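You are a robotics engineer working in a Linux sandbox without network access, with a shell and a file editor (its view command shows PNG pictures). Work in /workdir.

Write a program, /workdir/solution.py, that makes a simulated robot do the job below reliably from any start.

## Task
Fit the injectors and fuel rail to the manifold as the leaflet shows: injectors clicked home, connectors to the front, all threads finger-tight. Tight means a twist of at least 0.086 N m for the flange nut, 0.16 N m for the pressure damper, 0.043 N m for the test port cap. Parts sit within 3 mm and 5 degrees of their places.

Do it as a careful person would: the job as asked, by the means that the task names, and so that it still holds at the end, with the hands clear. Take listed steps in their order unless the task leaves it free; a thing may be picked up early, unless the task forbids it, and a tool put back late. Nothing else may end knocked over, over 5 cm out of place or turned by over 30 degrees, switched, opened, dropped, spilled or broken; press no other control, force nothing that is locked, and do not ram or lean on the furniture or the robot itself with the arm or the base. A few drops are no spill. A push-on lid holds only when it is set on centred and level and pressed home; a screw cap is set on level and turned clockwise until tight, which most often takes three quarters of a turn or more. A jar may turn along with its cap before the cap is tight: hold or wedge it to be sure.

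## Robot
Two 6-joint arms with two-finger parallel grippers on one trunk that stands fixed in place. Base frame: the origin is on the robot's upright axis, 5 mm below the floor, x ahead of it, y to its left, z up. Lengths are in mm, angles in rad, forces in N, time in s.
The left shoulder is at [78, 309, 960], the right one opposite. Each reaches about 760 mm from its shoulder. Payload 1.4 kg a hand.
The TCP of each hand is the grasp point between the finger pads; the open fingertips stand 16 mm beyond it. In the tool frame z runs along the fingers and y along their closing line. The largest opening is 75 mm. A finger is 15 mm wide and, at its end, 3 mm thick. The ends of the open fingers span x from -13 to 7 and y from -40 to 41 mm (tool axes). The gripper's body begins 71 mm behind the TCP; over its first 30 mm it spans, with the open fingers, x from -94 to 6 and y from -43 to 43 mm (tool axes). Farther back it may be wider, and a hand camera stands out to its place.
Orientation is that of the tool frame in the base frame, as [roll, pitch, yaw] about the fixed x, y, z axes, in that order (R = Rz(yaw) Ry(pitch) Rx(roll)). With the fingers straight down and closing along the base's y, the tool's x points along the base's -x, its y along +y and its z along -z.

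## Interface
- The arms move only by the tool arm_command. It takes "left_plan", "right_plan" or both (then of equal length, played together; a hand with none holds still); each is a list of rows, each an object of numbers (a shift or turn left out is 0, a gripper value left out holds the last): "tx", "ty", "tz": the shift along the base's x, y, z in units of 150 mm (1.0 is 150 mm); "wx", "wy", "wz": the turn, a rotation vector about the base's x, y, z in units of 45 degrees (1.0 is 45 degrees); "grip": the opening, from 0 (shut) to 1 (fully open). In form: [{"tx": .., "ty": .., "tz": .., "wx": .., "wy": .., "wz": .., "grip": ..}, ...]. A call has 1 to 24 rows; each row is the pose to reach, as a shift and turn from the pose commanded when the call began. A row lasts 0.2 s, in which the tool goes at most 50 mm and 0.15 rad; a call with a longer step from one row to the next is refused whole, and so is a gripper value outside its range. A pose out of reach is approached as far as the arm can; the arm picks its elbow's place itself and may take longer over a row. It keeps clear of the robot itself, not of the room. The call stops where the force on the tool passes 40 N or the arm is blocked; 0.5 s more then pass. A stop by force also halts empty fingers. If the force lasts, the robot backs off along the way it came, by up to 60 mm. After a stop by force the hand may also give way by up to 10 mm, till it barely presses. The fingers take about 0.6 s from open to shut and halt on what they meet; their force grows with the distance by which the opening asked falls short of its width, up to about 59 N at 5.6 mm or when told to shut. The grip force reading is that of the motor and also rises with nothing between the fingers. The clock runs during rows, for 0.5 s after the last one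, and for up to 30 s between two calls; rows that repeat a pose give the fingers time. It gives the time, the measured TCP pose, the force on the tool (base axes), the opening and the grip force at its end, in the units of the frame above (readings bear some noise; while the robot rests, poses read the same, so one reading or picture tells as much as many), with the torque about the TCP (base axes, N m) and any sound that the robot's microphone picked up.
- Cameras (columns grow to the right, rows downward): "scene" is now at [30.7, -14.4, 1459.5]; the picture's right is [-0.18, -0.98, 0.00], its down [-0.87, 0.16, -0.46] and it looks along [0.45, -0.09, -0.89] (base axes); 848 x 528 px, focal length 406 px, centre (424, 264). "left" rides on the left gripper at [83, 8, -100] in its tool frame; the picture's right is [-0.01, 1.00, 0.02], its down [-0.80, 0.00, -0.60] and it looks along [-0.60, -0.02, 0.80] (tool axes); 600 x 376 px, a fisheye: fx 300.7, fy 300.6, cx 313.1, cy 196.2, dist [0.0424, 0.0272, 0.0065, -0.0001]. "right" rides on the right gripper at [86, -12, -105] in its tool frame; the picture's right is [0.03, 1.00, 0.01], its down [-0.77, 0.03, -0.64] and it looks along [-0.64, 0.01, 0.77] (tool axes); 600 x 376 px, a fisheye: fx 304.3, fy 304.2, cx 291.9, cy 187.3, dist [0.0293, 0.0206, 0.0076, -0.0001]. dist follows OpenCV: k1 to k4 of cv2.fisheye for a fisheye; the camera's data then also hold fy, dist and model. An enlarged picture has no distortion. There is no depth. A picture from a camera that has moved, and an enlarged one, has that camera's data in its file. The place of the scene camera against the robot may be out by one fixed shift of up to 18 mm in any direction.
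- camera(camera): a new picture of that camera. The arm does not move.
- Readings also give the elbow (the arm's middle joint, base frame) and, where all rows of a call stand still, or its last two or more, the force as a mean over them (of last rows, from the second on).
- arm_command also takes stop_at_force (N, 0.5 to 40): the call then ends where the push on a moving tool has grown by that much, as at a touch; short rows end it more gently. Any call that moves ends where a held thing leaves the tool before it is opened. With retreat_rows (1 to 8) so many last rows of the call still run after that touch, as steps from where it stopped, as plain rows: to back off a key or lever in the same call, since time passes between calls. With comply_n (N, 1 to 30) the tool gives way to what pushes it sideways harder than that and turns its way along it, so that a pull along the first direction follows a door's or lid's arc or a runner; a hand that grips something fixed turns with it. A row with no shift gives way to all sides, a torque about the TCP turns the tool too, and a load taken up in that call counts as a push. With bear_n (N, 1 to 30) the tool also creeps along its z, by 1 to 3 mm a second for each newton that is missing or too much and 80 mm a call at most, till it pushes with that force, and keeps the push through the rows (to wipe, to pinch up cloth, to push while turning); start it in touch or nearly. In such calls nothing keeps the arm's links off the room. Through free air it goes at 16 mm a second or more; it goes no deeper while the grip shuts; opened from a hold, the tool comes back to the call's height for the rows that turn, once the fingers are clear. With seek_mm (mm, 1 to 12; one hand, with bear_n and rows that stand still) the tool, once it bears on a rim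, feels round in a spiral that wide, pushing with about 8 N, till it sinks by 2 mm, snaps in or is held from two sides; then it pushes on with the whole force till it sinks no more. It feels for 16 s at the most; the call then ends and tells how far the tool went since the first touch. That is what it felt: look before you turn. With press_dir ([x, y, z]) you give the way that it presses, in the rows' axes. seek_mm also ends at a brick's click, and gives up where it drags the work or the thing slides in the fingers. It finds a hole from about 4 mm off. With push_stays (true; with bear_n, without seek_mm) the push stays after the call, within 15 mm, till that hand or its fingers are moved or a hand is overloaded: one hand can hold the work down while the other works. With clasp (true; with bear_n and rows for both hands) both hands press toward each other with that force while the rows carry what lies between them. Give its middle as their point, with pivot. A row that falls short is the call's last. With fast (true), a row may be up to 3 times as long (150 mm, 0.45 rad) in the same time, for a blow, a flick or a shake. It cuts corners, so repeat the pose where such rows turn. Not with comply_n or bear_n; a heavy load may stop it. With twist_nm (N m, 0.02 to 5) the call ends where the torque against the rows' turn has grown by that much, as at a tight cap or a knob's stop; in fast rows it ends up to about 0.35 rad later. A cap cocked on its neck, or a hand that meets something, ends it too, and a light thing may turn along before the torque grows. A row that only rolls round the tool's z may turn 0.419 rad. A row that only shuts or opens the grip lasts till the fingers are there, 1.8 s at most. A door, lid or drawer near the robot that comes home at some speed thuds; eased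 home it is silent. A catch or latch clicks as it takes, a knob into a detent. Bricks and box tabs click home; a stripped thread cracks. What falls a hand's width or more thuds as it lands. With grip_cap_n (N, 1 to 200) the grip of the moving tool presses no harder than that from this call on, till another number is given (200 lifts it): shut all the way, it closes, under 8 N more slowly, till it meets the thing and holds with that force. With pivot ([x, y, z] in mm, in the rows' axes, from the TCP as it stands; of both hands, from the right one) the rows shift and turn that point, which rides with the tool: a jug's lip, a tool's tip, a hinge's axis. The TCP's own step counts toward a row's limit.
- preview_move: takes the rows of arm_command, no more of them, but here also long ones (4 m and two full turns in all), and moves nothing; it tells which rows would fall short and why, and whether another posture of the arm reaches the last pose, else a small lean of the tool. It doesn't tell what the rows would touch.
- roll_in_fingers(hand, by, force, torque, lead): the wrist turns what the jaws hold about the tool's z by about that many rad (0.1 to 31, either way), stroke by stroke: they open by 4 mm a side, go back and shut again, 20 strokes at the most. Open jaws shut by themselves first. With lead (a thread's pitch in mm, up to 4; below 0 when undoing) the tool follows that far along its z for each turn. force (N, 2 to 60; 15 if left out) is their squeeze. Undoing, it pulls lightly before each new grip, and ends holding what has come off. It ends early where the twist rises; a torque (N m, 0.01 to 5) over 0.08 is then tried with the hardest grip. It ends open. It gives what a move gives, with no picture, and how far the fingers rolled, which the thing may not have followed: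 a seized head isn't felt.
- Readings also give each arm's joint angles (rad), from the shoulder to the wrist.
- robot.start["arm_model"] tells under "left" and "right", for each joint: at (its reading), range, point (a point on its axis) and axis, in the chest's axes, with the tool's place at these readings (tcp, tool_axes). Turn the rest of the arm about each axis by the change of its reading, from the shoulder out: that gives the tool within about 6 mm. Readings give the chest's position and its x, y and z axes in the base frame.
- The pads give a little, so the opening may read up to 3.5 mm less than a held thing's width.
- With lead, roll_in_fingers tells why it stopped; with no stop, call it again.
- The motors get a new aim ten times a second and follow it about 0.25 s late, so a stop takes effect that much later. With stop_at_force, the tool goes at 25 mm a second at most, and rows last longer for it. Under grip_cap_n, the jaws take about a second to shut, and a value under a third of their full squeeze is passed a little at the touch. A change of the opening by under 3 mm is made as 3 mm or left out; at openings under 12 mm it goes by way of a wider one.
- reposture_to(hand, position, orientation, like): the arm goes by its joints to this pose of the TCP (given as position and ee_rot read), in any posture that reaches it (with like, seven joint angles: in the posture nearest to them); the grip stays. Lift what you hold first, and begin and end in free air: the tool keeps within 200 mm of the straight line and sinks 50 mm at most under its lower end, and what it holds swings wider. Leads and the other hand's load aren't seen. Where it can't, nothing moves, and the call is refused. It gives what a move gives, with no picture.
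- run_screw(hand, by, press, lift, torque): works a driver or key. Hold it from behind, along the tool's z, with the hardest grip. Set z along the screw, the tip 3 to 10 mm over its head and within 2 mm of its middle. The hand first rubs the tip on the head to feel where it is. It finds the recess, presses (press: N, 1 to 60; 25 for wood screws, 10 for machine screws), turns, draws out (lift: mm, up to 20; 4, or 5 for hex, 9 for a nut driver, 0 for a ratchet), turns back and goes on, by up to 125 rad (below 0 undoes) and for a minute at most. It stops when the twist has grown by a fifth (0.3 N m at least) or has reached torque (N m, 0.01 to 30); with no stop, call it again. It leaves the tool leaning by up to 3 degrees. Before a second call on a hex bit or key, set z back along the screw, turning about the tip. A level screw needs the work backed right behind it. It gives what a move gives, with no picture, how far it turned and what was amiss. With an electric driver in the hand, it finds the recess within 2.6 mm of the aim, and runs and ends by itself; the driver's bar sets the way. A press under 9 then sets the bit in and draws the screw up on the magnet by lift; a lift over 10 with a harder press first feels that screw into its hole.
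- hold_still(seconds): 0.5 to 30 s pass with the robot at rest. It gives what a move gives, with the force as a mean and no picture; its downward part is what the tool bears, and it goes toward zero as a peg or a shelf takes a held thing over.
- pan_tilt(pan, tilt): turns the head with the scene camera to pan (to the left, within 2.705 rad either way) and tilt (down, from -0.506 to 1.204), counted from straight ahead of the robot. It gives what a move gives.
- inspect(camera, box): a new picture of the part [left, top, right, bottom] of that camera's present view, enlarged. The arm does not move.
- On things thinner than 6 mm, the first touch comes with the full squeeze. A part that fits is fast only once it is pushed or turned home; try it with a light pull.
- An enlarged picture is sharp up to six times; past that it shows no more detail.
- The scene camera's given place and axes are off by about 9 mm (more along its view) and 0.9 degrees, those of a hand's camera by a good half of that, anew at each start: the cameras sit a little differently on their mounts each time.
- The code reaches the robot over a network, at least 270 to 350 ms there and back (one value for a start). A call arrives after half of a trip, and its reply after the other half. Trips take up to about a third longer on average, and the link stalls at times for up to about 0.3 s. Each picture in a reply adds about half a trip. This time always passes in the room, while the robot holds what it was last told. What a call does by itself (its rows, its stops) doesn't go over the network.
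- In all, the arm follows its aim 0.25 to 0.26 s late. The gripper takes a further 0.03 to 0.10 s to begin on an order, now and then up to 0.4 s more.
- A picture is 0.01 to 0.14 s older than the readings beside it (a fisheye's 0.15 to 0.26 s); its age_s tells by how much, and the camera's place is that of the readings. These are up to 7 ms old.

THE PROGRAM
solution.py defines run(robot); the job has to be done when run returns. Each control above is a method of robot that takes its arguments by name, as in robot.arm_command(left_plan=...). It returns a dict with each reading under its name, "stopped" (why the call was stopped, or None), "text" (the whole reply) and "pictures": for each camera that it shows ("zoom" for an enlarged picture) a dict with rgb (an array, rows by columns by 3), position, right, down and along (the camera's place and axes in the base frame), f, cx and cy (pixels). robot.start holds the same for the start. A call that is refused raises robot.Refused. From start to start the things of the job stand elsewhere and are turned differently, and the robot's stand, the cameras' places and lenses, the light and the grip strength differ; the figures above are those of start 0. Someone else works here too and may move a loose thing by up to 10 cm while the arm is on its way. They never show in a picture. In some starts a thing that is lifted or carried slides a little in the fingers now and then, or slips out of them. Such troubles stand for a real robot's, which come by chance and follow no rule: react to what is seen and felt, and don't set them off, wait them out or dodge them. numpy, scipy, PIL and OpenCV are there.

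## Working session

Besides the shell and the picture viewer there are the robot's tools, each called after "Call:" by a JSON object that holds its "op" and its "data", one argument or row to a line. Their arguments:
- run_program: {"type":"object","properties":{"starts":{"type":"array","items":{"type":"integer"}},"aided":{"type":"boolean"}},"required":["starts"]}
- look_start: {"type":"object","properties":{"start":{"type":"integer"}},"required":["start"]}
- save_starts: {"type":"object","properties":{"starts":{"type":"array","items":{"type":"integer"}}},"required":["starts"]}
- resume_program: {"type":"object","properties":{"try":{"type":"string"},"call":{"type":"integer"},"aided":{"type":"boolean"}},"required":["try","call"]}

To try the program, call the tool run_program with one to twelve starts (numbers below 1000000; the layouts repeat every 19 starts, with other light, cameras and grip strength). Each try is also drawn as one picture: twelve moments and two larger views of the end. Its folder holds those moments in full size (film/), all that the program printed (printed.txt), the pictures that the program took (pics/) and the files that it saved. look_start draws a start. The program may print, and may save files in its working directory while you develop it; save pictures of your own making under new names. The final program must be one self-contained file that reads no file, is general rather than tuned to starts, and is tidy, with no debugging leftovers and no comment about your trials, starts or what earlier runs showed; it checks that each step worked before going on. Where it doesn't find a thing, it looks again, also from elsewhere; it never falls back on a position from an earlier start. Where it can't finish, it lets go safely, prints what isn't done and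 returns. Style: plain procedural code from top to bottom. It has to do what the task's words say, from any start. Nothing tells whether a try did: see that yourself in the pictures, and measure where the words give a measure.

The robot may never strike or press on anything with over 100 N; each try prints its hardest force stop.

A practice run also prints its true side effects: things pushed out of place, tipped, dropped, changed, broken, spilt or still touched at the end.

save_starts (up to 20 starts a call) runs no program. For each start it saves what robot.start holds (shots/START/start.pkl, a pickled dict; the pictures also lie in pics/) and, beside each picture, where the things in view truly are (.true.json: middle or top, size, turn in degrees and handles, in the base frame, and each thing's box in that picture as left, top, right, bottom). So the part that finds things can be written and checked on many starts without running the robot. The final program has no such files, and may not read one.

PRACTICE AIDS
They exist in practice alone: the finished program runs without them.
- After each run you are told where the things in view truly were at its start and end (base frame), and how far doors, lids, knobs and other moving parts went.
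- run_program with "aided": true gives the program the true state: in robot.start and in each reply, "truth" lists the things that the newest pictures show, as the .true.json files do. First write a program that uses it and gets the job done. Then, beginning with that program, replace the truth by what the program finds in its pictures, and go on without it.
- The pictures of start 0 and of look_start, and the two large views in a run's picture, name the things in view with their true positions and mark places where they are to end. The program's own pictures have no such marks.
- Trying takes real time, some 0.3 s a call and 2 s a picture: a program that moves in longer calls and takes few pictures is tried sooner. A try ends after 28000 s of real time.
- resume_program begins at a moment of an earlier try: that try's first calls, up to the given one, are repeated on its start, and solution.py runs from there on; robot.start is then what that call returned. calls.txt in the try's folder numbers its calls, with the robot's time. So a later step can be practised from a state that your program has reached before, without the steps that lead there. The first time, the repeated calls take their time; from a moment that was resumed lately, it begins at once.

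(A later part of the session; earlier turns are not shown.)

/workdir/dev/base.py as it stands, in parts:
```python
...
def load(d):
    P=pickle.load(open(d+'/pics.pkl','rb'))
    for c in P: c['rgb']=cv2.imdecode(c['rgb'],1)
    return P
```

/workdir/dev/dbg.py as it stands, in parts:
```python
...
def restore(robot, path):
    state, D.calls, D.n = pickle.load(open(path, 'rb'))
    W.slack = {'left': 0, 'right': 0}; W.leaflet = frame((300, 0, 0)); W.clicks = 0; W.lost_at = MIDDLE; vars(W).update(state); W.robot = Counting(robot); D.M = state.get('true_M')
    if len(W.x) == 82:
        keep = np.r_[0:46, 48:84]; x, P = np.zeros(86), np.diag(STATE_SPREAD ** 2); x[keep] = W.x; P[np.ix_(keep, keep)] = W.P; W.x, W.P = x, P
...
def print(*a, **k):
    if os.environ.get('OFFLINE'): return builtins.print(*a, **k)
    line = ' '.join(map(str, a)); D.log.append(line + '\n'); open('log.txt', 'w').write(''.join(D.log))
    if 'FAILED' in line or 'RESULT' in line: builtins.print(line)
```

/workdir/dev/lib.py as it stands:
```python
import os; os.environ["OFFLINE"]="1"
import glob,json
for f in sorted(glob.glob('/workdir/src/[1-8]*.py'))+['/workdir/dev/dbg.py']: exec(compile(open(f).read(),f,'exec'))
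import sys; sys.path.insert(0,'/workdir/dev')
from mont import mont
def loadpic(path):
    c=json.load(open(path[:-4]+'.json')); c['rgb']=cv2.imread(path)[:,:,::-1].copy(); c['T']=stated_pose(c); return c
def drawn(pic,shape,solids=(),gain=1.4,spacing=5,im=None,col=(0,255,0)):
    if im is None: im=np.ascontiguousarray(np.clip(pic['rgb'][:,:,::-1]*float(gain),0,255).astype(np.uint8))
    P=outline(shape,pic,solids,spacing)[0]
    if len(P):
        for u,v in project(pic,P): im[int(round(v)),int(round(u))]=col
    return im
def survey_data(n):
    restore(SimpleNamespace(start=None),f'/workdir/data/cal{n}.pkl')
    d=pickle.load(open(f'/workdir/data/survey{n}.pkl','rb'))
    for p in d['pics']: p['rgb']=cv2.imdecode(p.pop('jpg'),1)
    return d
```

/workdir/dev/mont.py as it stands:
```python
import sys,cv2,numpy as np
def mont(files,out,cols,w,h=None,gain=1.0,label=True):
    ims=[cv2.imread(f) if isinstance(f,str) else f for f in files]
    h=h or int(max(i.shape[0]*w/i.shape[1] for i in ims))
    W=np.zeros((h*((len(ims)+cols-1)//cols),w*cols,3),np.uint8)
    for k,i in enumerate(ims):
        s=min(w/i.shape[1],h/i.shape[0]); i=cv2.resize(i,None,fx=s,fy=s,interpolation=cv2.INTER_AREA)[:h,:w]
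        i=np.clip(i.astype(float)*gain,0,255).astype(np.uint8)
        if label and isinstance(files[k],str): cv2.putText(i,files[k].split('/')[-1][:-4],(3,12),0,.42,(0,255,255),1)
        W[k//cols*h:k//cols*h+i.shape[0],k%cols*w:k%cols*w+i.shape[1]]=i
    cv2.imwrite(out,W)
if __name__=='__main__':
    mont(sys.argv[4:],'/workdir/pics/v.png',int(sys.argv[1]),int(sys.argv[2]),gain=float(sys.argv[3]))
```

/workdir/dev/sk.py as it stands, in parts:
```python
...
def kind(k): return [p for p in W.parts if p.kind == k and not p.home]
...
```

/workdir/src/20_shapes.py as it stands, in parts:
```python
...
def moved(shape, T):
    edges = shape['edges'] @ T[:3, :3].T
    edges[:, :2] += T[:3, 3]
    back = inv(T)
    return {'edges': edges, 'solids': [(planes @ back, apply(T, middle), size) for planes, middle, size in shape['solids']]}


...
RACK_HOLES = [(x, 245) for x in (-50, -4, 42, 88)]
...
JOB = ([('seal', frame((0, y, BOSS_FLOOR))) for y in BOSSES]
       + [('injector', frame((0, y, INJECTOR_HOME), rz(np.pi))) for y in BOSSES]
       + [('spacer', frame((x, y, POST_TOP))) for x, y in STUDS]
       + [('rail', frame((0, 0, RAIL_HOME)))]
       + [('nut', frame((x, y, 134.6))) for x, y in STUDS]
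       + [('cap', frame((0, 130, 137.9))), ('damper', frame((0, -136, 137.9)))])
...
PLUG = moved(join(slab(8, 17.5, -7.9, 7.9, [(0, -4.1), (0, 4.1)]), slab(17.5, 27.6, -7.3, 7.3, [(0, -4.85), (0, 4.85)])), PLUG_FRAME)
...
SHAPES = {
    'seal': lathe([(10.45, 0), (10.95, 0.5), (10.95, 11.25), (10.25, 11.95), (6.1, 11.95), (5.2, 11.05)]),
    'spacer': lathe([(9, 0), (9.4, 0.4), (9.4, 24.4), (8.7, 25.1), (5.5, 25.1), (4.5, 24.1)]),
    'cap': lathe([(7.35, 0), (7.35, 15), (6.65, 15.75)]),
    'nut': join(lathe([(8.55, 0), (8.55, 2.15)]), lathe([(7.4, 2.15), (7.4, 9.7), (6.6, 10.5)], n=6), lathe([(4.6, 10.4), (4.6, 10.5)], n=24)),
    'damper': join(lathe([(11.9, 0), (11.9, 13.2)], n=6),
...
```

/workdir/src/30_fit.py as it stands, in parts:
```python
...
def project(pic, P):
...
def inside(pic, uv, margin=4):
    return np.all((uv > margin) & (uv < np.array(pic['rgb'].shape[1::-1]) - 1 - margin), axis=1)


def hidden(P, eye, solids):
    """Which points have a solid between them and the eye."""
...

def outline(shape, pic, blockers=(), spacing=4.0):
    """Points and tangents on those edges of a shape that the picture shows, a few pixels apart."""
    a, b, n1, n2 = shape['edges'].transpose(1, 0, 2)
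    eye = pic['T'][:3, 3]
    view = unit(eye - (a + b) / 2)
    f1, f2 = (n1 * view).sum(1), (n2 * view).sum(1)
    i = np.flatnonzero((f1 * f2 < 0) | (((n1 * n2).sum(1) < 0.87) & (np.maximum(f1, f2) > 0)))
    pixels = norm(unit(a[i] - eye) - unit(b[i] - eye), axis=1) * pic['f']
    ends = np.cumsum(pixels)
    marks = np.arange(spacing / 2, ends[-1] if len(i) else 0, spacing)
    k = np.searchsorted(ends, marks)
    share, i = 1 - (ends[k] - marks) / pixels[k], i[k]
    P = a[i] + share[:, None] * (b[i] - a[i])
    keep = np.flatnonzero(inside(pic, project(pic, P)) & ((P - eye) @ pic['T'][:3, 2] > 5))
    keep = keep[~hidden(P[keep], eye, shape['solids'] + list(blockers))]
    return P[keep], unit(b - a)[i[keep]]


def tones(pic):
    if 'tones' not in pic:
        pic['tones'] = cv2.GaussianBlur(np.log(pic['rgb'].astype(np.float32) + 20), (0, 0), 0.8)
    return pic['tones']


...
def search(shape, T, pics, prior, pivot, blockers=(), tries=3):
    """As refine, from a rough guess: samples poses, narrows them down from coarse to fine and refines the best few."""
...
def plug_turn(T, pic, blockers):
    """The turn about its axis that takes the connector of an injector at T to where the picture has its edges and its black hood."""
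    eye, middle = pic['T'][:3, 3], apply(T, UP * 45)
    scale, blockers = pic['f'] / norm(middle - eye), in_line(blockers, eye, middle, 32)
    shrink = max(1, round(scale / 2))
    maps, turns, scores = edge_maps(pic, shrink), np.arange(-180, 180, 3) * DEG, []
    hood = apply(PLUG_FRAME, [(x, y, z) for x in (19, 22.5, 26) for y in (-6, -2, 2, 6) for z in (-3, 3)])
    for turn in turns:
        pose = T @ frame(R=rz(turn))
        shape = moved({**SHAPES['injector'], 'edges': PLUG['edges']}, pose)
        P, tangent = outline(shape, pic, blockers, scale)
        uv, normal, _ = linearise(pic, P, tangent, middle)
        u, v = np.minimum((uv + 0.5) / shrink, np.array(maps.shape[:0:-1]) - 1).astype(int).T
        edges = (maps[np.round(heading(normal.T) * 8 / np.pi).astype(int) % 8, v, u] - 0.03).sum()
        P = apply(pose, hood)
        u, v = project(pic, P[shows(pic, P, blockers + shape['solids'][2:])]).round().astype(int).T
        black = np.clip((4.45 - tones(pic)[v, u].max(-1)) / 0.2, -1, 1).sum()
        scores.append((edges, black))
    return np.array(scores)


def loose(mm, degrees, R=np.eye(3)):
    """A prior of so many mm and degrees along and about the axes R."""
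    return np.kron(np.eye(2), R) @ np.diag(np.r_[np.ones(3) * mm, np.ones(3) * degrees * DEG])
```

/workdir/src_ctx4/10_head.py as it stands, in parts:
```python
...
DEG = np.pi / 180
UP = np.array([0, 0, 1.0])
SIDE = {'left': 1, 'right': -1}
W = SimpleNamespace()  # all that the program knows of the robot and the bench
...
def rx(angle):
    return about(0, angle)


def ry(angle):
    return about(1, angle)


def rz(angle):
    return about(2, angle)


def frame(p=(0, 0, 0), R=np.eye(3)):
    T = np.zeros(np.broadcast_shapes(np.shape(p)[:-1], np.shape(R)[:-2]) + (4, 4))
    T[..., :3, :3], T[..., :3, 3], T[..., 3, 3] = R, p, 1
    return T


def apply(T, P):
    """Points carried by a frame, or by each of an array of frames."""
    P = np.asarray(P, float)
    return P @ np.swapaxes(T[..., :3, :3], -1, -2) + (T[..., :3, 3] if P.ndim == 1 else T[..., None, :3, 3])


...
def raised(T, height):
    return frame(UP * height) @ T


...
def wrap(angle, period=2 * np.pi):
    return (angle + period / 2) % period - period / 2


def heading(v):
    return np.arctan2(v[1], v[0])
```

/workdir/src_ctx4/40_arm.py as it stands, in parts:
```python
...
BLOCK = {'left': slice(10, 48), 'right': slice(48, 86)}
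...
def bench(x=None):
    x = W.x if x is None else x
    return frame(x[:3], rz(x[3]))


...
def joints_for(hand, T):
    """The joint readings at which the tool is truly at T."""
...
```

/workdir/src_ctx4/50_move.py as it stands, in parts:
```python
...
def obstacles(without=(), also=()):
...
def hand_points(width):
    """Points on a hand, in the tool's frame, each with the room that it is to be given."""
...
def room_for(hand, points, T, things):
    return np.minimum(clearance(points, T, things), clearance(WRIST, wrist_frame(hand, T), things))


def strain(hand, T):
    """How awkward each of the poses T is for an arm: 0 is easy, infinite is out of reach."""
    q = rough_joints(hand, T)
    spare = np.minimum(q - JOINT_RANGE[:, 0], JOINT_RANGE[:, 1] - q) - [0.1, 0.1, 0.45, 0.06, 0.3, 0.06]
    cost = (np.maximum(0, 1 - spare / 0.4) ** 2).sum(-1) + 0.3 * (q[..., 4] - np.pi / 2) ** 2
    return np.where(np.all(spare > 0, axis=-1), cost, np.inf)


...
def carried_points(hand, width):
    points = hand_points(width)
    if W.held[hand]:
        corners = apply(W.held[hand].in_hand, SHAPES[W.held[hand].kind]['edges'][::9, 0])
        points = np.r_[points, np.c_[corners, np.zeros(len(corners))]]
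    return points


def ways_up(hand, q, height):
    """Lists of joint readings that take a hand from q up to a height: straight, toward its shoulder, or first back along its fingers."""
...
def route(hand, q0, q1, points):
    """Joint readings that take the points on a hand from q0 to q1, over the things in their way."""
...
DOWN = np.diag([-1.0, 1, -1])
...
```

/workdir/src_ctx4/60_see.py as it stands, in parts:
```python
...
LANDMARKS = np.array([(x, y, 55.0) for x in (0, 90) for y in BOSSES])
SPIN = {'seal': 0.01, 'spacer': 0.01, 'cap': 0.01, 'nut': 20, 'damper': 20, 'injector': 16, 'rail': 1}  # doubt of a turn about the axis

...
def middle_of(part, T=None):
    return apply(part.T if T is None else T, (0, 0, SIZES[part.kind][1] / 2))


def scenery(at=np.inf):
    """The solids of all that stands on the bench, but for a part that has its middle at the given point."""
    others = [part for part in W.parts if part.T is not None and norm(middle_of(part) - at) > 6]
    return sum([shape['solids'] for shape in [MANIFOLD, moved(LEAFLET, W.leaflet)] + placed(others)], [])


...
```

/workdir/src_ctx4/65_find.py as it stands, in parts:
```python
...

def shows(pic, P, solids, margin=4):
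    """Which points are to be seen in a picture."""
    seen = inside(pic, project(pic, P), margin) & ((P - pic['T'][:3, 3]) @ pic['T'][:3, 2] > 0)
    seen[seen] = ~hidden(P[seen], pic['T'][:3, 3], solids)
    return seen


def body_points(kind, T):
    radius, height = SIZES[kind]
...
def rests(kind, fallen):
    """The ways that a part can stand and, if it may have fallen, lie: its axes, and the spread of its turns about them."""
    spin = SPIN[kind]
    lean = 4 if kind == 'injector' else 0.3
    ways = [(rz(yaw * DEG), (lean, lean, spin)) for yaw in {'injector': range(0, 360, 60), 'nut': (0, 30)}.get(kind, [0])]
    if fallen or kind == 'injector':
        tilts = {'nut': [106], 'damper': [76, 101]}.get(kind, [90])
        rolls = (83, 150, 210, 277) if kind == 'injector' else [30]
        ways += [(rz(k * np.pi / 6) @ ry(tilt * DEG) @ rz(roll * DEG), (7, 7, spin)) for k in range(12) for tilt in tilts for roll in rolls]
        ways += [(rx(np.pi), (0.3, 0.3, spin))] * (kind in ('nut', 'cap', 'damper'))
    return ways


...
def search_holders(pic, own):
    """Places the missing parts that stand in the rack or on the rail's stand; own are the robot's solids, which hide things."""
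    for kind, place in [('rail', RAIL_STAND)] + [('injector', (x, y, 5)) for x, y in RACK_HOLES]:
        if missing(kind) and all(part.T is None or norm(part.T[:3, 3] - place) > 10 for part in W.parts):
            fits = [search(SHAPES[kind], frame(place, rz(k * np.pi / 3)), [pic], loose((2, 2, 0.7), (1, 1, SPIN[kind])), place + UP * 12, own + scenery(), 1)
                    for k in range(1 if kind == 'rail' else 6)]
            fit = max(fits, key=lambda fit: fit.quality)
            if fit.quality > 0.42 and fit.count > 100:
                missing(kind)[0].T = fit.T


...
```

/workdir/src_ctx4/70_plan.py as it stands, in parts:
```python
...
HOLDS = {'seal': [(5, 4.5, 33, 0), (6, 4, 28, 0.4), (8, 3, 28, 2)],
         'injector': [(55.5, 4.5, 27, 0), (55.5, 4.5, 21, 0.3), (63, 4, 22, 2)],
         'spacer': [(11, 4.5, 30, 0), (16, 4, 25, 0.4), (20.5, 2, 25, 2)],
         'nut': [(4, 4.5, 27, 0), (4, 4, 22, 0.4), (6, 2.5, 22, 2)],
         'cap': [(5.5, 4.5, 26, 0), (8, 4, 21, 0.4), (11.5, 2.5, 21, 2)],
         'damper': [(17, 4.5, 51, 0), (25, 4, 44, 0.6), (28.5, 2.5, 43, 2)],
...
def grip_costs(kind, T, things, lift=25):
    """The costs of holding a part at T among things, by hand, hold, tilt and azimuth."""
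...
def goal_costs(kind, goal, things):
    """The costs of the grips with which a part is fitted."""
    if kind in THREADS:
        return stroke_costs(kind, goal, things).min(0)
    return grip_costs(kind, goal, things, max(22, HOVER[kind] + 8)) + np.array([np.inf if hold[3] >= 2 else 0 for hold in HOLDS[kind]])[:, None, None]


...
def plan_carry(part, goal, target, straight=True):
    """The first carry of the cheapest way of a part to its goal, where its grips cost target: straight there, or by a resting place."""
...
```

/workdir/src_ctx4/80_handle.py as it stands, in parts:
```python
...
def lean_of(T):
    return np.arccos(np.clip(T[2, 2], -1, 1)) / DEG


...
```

View /workdir/pics/v.png

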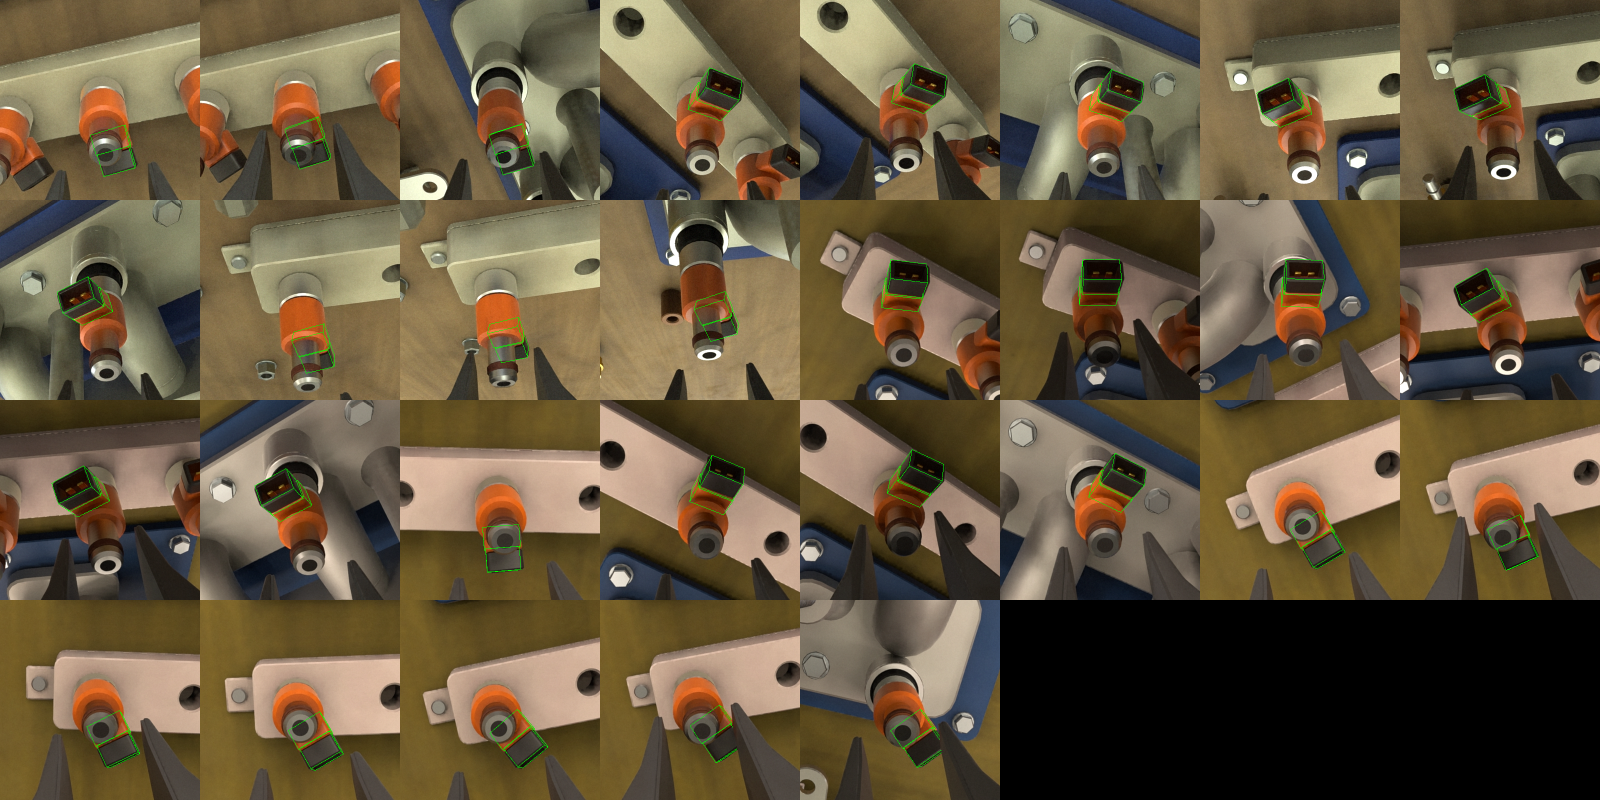

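```bash
cd /workdir && python - <<'E'
p='/workdir/src/30_fit.py'; s=open(p).read()
s=s.replace('''        black = np.clip((4.45 - tones(pic)[v, u].max(-1)) / 0.2, -1, 1).sum()
        scores.append((edges, black))
    return np.array(scores)
''','''        black = np.clip((4.45 - tones(pic)[v, u].max(-1)) / 0.2, -1, 1).sum()
        scores.append(edges + black / 4 - min(3, abs(turn) / (3 * DEG)))
    return turns[np.argmax(scores)]


def fit_kind(kind, T, pic, prior, pivot, blockers, tries=3):
    """As search, for a part of a kind. An injector may be turned any way about its axis."""
    fit = search(SHAPES[kind], T, [pic], prior, pivot, blockers, tries)
    turn = plug_turn(fit.T, pic, blockers) if kind == 'injector' and fit.count else 0
    return search(SHAPES[kind], T @ frame(R=rz(turn)), [pic], prior, pivot, blockers, tries) if abs(turn) > 4 * DEG else fit
''')
shows='''def shows(pic, P, solids, margin=4):
    """Which points are to be seen in a picture."""
    seen = inside(pic, project(pic, P), margin) & ((P - pic['T'][:3, 3]) @ pic['T'][:3, 2] > 0)
    seen[seen] = ~hidden(P[seen], pic['T'][:3, 3], solids)
    return seen


'''
s=s.replace('def outline(',shows+'def outline(')
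open(p,'w').write(s)
p='/workdir/src/65_find.py'; s=open(p).read()
s=s.replace(shows,'')
s=s.replace('''            fits = [search(SHAPES[kind], frame(place, rz(k * np.pi / 3)), [pic], loose((2, 2, 0.7), (1, 1, SPIN[kind])), place + UP * 12, own + scenery(), 1)
                    for k in range(1 if kind == 'rail' else 6)]
            fit = max(fits, key=lambda fit: fit.quality)
''','''            fit = fit_kind(kind, frame(place), pic, loose((2, 2, 0.7), (1, 1, SPIN[kind])), place + UP * 12, own + scenery(), 2)
''')
s=s.replace('''    spin = SPIN[kind]
    lean = 4 if kind == 'injector' else 0.3
''','''    lean, spin = (4, 16) if kind == 'injector' else (0.3, SPIN[kind])
''')
open(p,'w').write(s)
p='/workdir/src/60_see.py'; s=open(p).read()
s=s.replace("'injector': 16, 'rail': 1}","'injector': 3, 'rail': 1}")
open(p,'w').write(s)
E
cat > dev/y3.py <<'E'
exec(open('/workdir/dev/lib.py').read())
for n in range(19):
    d=survey_data(n)
    if n==0: print(d.keys(),[p.keys() for p in d['pics'][:1]])
    true=[p for p in pickle.load(open(f'/workdir/data/lay{n}.pkl','rb'))[0]['parts'] if p.kind=='injector']
    W.parts=[SimpleNamespace(kind=k,T=None,home=False) for k,_ in JOB]
    P=np.array([(x,y,40.) for x,y in RACK_HOLES])
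    for pic in sorted(d['pics'],key=lambda p:-shows(p,P,[],40).sum()-(p['T'][2,3]>600)*5)[:2]:
        search_holders(pic,[])
    out=[]
    for p in W.parts:
        if p.kind=='injector' and p.T is not None:
            t=min(true,key=lambda t:norm(t.T[:3,3]-p.T[:3,3])); out.append((round(norm(t.T[:2,3]-p.T[:2,3])),round(wrap(heading(t.T[:3,0])-heading(p.T[:3,0]))/DEG)))
    print(n,out,flush=True)
E
python dev/y3.py
```

```text
dict_keys(['pics', 'truth', 'M']) [dict_keys(['position', 'right', 'down', 'along', 'f', 'cx', 'cy', 'age_s', 'T', 'cam', 'blockers', 'rgb'])]
0 [(0, 0), (0, -85), (0, 0), (0, 0)]
1 [(1, 110), (0, -86), (0, 0), (0, 0)]
2 [(0, -93), (0, 1), (0, -99)]
3 [(0, 0), (0, -98), (0, 0)]
4 [(0, 0), (0, -41), (0, 0)]
5 [(0, 1), (0, -93), (0, 1)]
6 [(0, 0), (0, -98), (0, 1), (0, 0)]
7 [(0, 1), (0, -83), (0, 1)]
8 [(0, -99), (0, 0)]
9 [(0, -101), (0, 0)]
10 [(0, -1), (0, -91), (0, -1)]
11 [(0, 0), (0, -46), (0, 0)]
12 [(0, 0), (0, -88), (0, 0)]
13 [(0, -43)]
14 [(0, 1), (0, 0)]
15 [(0, 0), (0, -39), (0, 0)]
16 [(0, 0), (0, -85), (0, -108)]
17 [(0, 0), (0, -98), (0, -1)]
18 [(0, -88), (0, 1)]
```

```bash
cd /workdir && cat > dev/y4.py <<'E'
exec(open('/workdir/dev/lib.py').read())
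ims=[]
for n in (0,1,3,4,13,16):
    d=survey_data(n)
    W.parts=[SimpleNamespace(kind=k,T=None,home=False) for k,_ in JOB]
    P=np.array([(x,y,40.) for x,y in RACK_HOLES])
    pics=sorted(d['pics'],key=lambda p:-shows(p,P,[],40).sum()-(p['T'][2,3]>600)*5)[:2]
    for pic in pics: search_holders(pic,[])
    im=None
    for p in W.parts:
        if p.kind=='injector' and p.T is not None: im=drawn(pics[0],moved(PLUG,p.T),spacing=2,im=im)
    u,v=project(pics[0],P.mean(0))[0].astype(int); ims.append(im[max(v-150,0):v+150,max(u-150,0):u+150])
mont(ims,'/workdir/pics/v.png',3,450)
E
python dev/y4.py
```

```text
(no output)
```

View /workdir/pics/v.png

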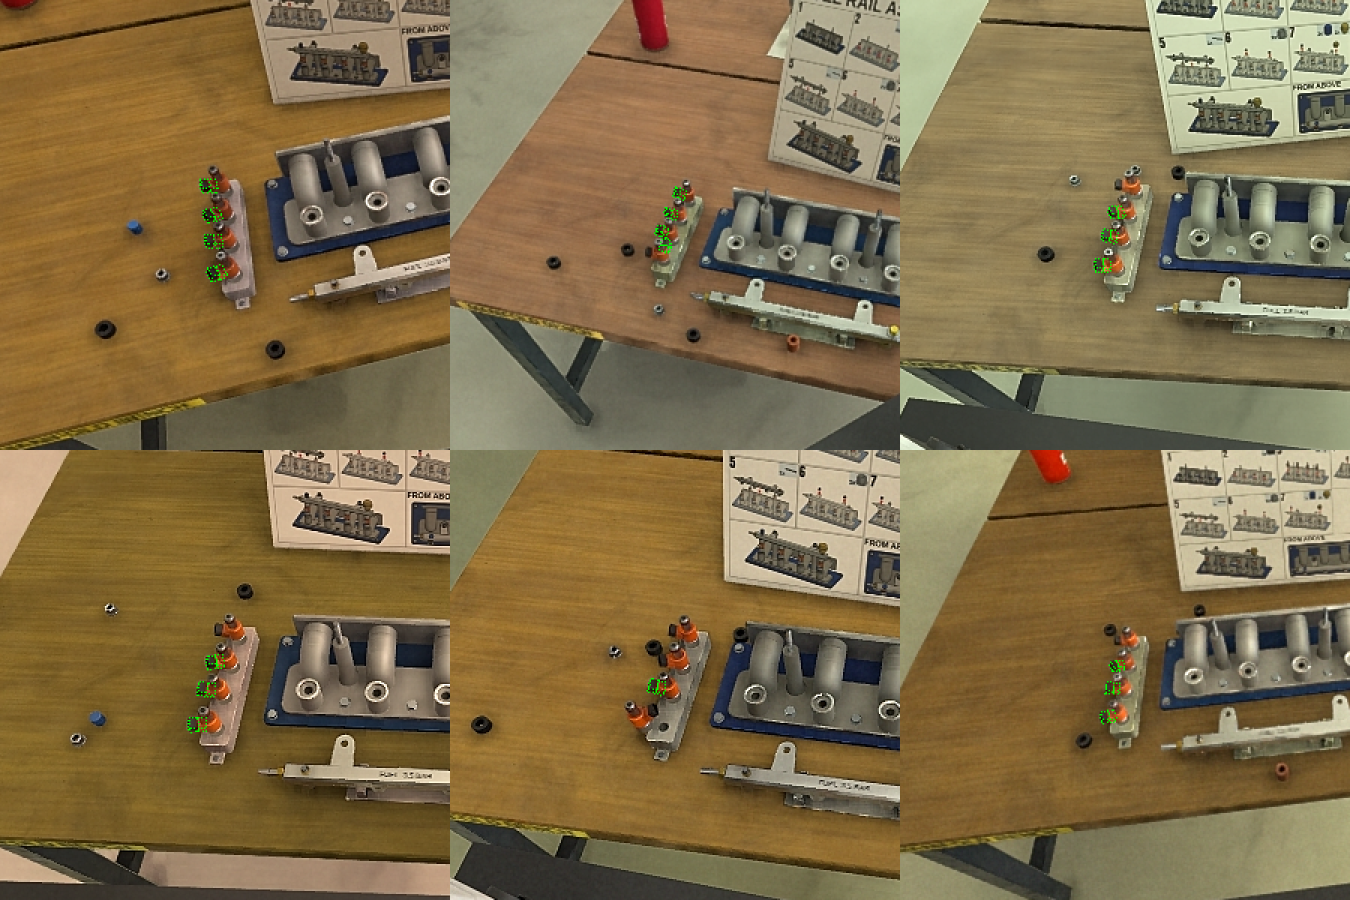

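```bash
cd /workdir && cat > dev/y5.py <<'E'
exec(open('/workdir/dev/lib.py').read())
def DEBUG(*a): pass
rng=np.random.default_rng(0)
for n in range(19):
    restore(SimpleNamespace(start=None),f'/workdir/data/lay{n}.pkl')
    for p in W.parts:
        if p.kind in('rail','injector'): continue
        things=obstacles([p]); c=grip_costs(p.kind,p.T,things).min()
        if c<2.2: continue
        print(n,p.kind,p.T[:2,3],'base',apply(bench(),p.T[:3,3]),'yaw',round(W.x[3]/DEG),'cost',round(c,1),'over',[W.x[BLOCK[h]][36:].round(1) for h in SIDE])
        for hold in HOLDS[p.kind][1:]:
          for lean_max in (0,15,30):
            best=(-99,)
            for hand in SIDE:
                X=rng.uniform((-np.pi,-1.1,-lean_max*DEG-1e-9),(np.pi,1.15,lean_max*DEG+1e-9),(6000,3))
                for it in range(3):
                    R=rz(X[:,0])@rx(X[:,2])@ry(-X[:,1])@DOWN; R0=rz(X[:,0])@ry(-X[:,1])@DOWN
                    G0=frame(-R0@(7-hold[1],0,12),R0); h=hold[0]-apply(G0,[(7,0,16),(-3,0,16)])[...,2].min(-1)
                    T=frame(p.T[:3,3]+UP*h[:,None]-R@(7-hold[1],0,12),R)
                    ok=(strain(hand,T)<np.inf)&(strain(hand,raised(T,25))<np.inf)
                    if not ok.any(): break
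                    X,T=X[ok],T[ok]; r=room_for(hand,hand_points(hold[2]),T,things); k=np.argsort(-r)[:20]
                    if r[k[0]]>best[0]: best=(round(r[k[0]],1),hand,(X[k[0]]/DEG).round())
                    X=np.r_[X[k],X[k][rng.integers(len(k),size=1000)]+rng.normal(size=(1000,3))*0.05/(1+it)]; X[:,2]=X[:,2].clip(-lean_max*DEG,lean_max*DEG)
            print('   ',hold,lean_max,best,flush=True)
E
timeout 560 python dev/y5.py
```

```text
0 spacer [135.84  46.78] base [647.71  15.03 743.28] yaw 4 cost inf over [array([0., 0.]), array([0., 0.])]
    (16, 4, 25, 0.4) 0 (np.float64(-4.1), 'left', array([-68.,  51.,   0.]))
    (16, 4, 25, 0.4) 15 (np.float64(-4.3), 'left', array([-52.,  51., -15.]))
    (16, 4, 25, 0.4) 30 (np.float64(-3.8), 'left', array([ 28.,  27., -26.]))
    (20.5, 2, 25, 2) 0 (np.float64(-3.1), 'left', array([-69.,  52.,   0.]))
    (20.5, 2, 25, 2) 15 (np.float64(-3.1), 'left', array([-71.,  53.,   1.]))
    (20.5, 2, 25, 2) 30 (np.float64(-3.1), 'left', array([-63.,  54.,  -8.]))
7 nut [269.61 148.72] base [714.31 120.15 741.86] yaw -2 cost 2.9 over [array([0., 0.]), array([0., 0.])]
    (4, 4, 22, 0.4) 0 (np.float64(4.0), 'left', array([-36.,  53.,  -0.]))
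    (4, 4, 22, 0.4) 15 (np.float64(4.0), 'left', array([-41.,  52.,   0.]))
    (4, 4, 22, 0.4) 30 (np.float64(4.0), 'left', array([-40.,  54.,  -0.]))
    (6, 2.5, 22, 2) 0 (np.float64(6.0), 'left', array([-38.,  53.,  -0.]))
    (6, 2.5, 22, 2) 15 (np.float64(6.0), 'left', array([-21.,  49.,  -0.]))
    (6, 2.5, 22, 2) 30 (np.float64(6.0), 'left', array([-22.,  48.,  -0.]))
8 spacer [ 274.75 -284.11] base [ 781.71 -359.59  743.93] yaw 3 cost 4.6 over [array([0., 0.]), array([0., 0.])]
    (16, 4, 25, 0.4) 0 (np.float64(5.0), 'right', array([-9., 58.,  0.]))
    (16, 4, 25, 0.4) 15 (np.float64(7.1), 'right', array([-22.,  56.,  15.]))
    (16, 4, 25, 0.4) 30 (np.float64(11.0), 'right', array([-29.,  54.,  22.]))
    (20.5, 2, 25, 2) 0 (np.float64(8.7), 'right', array([-9., 58.,  0.]))
    (20.5, 2, 25, 2) 15 (np.float64(10.8), 'right', array([-25.,  56.,  15.]))
    (20.5, 2, 25, 2) 30 (np.float64(15.0), 'right', array([ 10.,  54., -24.]))
8 nut [170.37 -40.31] base [ 664.68 -121.61  743.93] yaw 3 cost 10.5 over [array([0., 0.]), array([0., 0.])]
    (4, 4, 22, 0.4) 0 (np.float64(-0.3), 'right', array([-15.,  39.,   0.]))
    (4, 4, 22, 0.4) 15 (np.float64(1.5), 'right', array([-12.,  43., -11.]))
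    (4, 4, 22, 0.4) 30 (np.float64(1.2), 'right', array([-23.,  29.,  13.]))
    (6, 2.5, 22, 2) 0 (np.float64(-0.2), 'right', array([-15.,  40.,   0.]))
    (6, 2.5, 22, 2) 15 (np.float64(2.3), 'right', array([-22.,  32.,   9.]))
    (6, 2.5, 22, 2) 30 (np.float64(2.6), 'right', array([-24.,  27.,  16.]))
10 spacer [ 120.34 -117.53] base [ 624.74 -133.62  744.12] yaw 5 cost inf over [array([0., 0.]), array([0., 0.])]
    (16, 4, 25, 0.4) 0 (np.float64(-4.8), 'right', array([27., 24.,  0.]))
    (16, 4, 25, 0.4) 15 (np.float64(-3.4), 'right', array([ 44.,  18., -12.]))
    (16, 4, 25, 0.4) 30 (np.float64(-3.1), 'right', array([ 49.,  15., -17.]))
    (20.5, 2, 25, 2) 0 (np.float64(-3.4), 'right', array([21., 24.,  0.]))
    (20.5, 2, 25, 2) 15 (np.float64(-2.6), 'right', array([33., 23., -9.]))
    (20.5, 2, 25, 2) 30 (np.float64(-2.6), 'right', array([ 37.,  23., -12.]))
12 damper [ 130.08 -122.44] base [641.12 -47.58 738.67] yaw 2 cost 14.4 over [array([0., 0.]), array([0., 0.])]
    (25, 4, 44, 0.6) 0 (np.float64(-2.6), 'right', array([22., 36., -0.]))
    (25, 4, 44, 0.6) 15 (np.float64(-2.6), 'right', array([21., 36., -5.]))
    (25, 4, 44, 0.6) 30 (np.float64(0.6), 'right', array([ 1., 28., 30.]))
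    (28.5, 2.5, 43, 2) 0 (np.float64(-2.6), 'right', array([20., 39.,  0.]))
    (28.5, 2.5, 43, 2) 15 (np.float64(-1.7), 'right', array([11., 34., 15.]))
    (28.5, 2.5, 43, 2) 30 (np.float64(1.0), 'right', array([ 7., 32., 28.]))
12 cap [155.13  21.77] base [660.18  97.54 738.67] yaw 2 cost 4.0 over [array([0., 0.]), array([0., 0.])]
    (8, 4, 21, 0.4) 0 (np.float64(0.3), 'left', array([ 1., 35.,  0.]))
    (8, 4, 21, 0.4) 15 (np.float64(1.6), 'left', array([  1.,  29., -15.]))
    (8, 4, 21, 0.4) 30 (np.float64(3.6), 'left', array([  2.,  26., -21.]))
    (11.5, 2.5, 21, 2) 0 (np.float64(2.6), 'left', array([ 2., 36.,  0.]))
    (11.5, 2.5, 21, 2) 15 (np.float64(4.2), 'left', array([  3.,  29., -15.]))
    (11.5, 2.5, 21, 2) 30 (np.float64(5.8), 'left', array([  3.,  27., -21.]))
16 nut [129.4 172.2] base [621.59 175.44 740.56] yaw 0 cost 2.8 over [array([0., 0.]), array([0., 0.])]
    (4, 4, 22, 0.4) 0 (np.float64(3.2), 'left', array([-77.,  46.,   0.]))
    (4, 4, 22, 0.4) 15 (np.float64(3.3), 'left', array([-67.,  38.,  -3.]))
    (4, 4, 22, 0.4) 30 (np.float64(3.2), 'left', array([-68.,  40.,  -3.]))
    (6, 2.5, 22, 2) 0 (np.float64(3.8), 'left', array([-77.,  46.,   0.]))
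    (6, 2.5, 22, 2) 15 (np.float64(4.9), 'left', array([-63.,  39.,  -5.]))
    (6, 2.5, 22, 2) 30 (np.float64(4.8), 'left', array([-65.,  41.,  -5.]))
```

```bash
cd /workdir && cat > dev/y6.py <<'E'
exec(open('/workdir/dev/lib.py').read())
def DEBUG(*a): pass
for n in (2,8,9,13,14,15,18):
    restore(SimpleNamespace(start=None),f'/workdir/data/lay{n}.pkl')
    for p in W.parts:
        if p.kind=='injector' and (lean_of(p.T)>3 or abs(p.T[1,3]-245)>5):
            things=obstacles([p]); t=time.time(); c=grip_costs(p.kind,p.T,things); t1=time.time(); c0=grip_costs(p.kind,p.T,None)
            print(n,'tip',p.T[:3,3],'axis',p.T[:3,2],'plug',p.T[:3,0],'base',apply(bench(),middle_of(p)),'cost',c.min((2,3)).ravel(),'free',c0.min((1,2,3)),round(t1-t,2),round(time.time()-t1,2))
E
python dev/y6.py
```

```text
2 tip [-85.26 239.23  10.1 ] axis [-0.82  0.57  0.01] plug [ 0.57  0.81 -0.12] base [397.96 119.36 743.16] cost [2.74 2.86 4.59 2.14 2.3  5.82] free [2.23 1.61] 0.08 0.02
8 tip [-100.34  270.63   12.05] axis [ 0.08 -1.   -0.04] plug [-0.45 -0.07  0.89] base [382.74 138.84 754.53] cost [inf inf inf inf inf inf] free [0.94 0.89] 0.07 0.02
9 tip [-72.96 255.15   0.34] axis [-0.12  0.    0.99] plug [ 0.99 -0.01  0.12] base [382.83 158.83 771.81] cost [0.   0.3  2.   0.29 0.59 2.3 ] free [0.   0.29] 1.05 0.02
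13 tip [-48.87 269.98   0.04] axis [0.   0.08 1.  ] plug [ 0.43 -0.9   0.07] base [365.33 355.5  783.2 ] cost [0.   0.3  2.   3.08 3.38 4.82] free [0.   2.56] 0.82 0.02
14 tip [-78.43 262.44  15.35] axis [-0.3  -0.95 -0.11] plug [ 0.95 -0.29 -0.13] base [371.76 113.63 752.06] cost [inf inf inf inf inf inf] free [0.4 0.9] 0.07 0.02
15 tip [ 82.02 279.88  11.95] axis [-0.03  1.   -0.03] plug [0.03 0.03 1.  ] base [471.01 308.96 752.07] cost [0.42 0.71 2.5   inf  inf  inf] free [0.29  inf] 0.09 0.02
18 tip [-84.85 213.24  14.26] axis [-0.13  0.99 -0.09] plug [-0.97 -0.14 -0.19] base [429.6  106.35 740.64] cost [0.98 1.27 3.17  inf  inf  inf] free [0.57  inf] 0.11 0.02
```

```bash
cd /workdir && cat > dev/y7.py <<'E'
exec(open('/workdir/dev/lib.py').read())
def DEBUG(*a): pass
restore(SimpleNamespace(start=None),'/workdir/runs/035_start4/ck_07.pkl')
part=[p for p in W.parts if p.kind=='injector' and not p.home][0]; goal=JOB[7][1]
c=plan_carry(part,goal,goal_costs('injector',goal,obstacles([part])))
hand=c.hand; T0=raised(part.T@c.grip,24); part.in_hand=inv(c.grip); part.T=None; W.held[hand]=part
T1=raised(goal@c.grip,31); q0,q1=joints_for(hand,T0),joints_for(hand,T1); print(q0,q1)
points=carried_points(hand,12); things=obstacles()
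print(room_for(hand,points,np.array([T0,T1]),things))
for h in (0,90,130,170,210,250):
    for q in (q0,q1): print(h,len(list(ways_up(hand,q,h))),end=' | ')
    print()
try: print(len(route(hand,q0,q1,points)))
except Trouble as t: print(t)
E
python dev/y7.py
```

```text
[-0.17  0.93  1.08  1.22  1.33  1.24] [ 1.01  0.96  0.85  1.25  1.85 -1.76]
[ 5.48 10.78]
0 7 | 0 7 | 
90 7 | 90 7 | 
130 6 | 130 7 | 
170 5 | 170 6 | 
210 2 | 210 4 | 
250 0 | 250 2 | 
40
```

```bash
cd /workdir && grep "identify nut" runs/035_start3/log.txt | cut -c1-150 | awk 'NR>2' | head -24; python dev/mont.py 6 300 1.0 $(ls runs/035_start3/*identify_nut* | sed -n 3,14p)
```

```text
  [85] identify nut o12 score=0.55 q=0.56 share=1.00 [151.99 264.15  -0.  ] axis [ 0. -0.  1.]
  [843] identify nut o145 score=0.32 q=0.35 share=0.55 [154.06 111.32  -0.08] axis [-0. -0.  1.]
  [844] identify nut o146 score=0.33 q=0.37 share=0.45 [152.34 112.9   -0.11] axis [ 0. -0.  1.]
  [861] identify nut o147 score=0.33 q=0.36 share=1.00 [155.1  235.79   8.91] axis [-0.84  0.47 -0.27]
  [871] identify nut o148 score=0.41 q=0.44 share=1.00 [-82.61 244.56   9.37] axis [ 0.03 -0.93 -0.37]
  [874] identify nut o149 score=0.30 q=0.37 share=1.00 [-80.94 228.22   9.43] axis [ 0.    0.94 -0.33]
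  [891] identify nut o150 score=0.33 q=0.35 share=0.72 [230.38 217.16  10.58] axis [-0.  0. -1.]
  [895] identify nut o151 score=0.32 q=0.33 share=1.00 [-79.73 238.1    0.09] axis [0. 0. 1.]
  [911] identify nut o152 score=0.37 q=0.39 share=1.00 [234.74 -25.44  10.63] axis [-0. -0. -1.]
  [1060] identify nut o176 score=0.32 q=0.36 share=1.00 [-81.85 244.35   8.92] axis [ 0.01 -0.95 -0.32]
  [1061] identify nut o177 score=0.35 q=0.37 share=0.53 [147.77 111.23   9.07] axis [ 0.94  0.05 -0.34]
  [1062] identify nut o178 score=0.39 q=0.42 share=0.57 [158.23 113.33   9.04] axis [-0.82 -0.47 -0.32]
  [1085] identify nut o179 score=0.38 q=0.41 share=1.00 [-69.75 221.64   8.75] axis [-0.97  0.01 -0.26]
  [1095] identify nut o180 score=0.34 q=0.36 share=1.00 [-74.62 241.6    8.55] axis [-0.97  0.02 -0.23]
  [1202] identify nut o193 score=0.30 q=0.33 share=1.00 [-79.81 244.36   8.96] axis [ 0.03 -0.95 -0.33]
  [1203] identify nut o194 score=0.34 q=0.36 share=0.57 [154.63 111.99  -0.08] axis [ 0. -0.  1.]
  [1204] identify nut o195 score=0.33 q=0.38 share=0.57 [154.55 111.88  -0.06] axis [-0. -0.  1.]
  [1227] identify nut o196 score=0.32 q=0.35 share=1.00 [-83.94 240.19   9.44] axis [ 0.93  0.03 -0.37]
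  [1240] identify nut o197 score=0.38 q=0.41 share=1.00 [140.69 556.23  -0.14] axis [-0. -0.  1.]
  [1250] identify nut o198 score=0.36 q=0.39 share=1.00 [-84.23 244.46   8.79] axis [ 0.09  0.95 -0.29]
  [1347] identify nut o211 score=0.31 q=0.35 share=1.00 [-81.74 244.28   9.04] axis [-0.01 -0.94 -0.34]
  [1348] identify nut o212 score=0.33 q=0.36 share=0.53 [154.12 111.34  -0.08] axis [ 0. -0.  1.]
  [1349] identify nut o213 score=0.36 q=0.41 share=0.45 [152.11 113.09  -0.12] axis [-0.  0.  1.]
  [1375] identify nut o214 score=0.32 q=0.34 share=1.00 [-73.13 244.65   9.09] axis [-0.95  0.02 -0.31]
```

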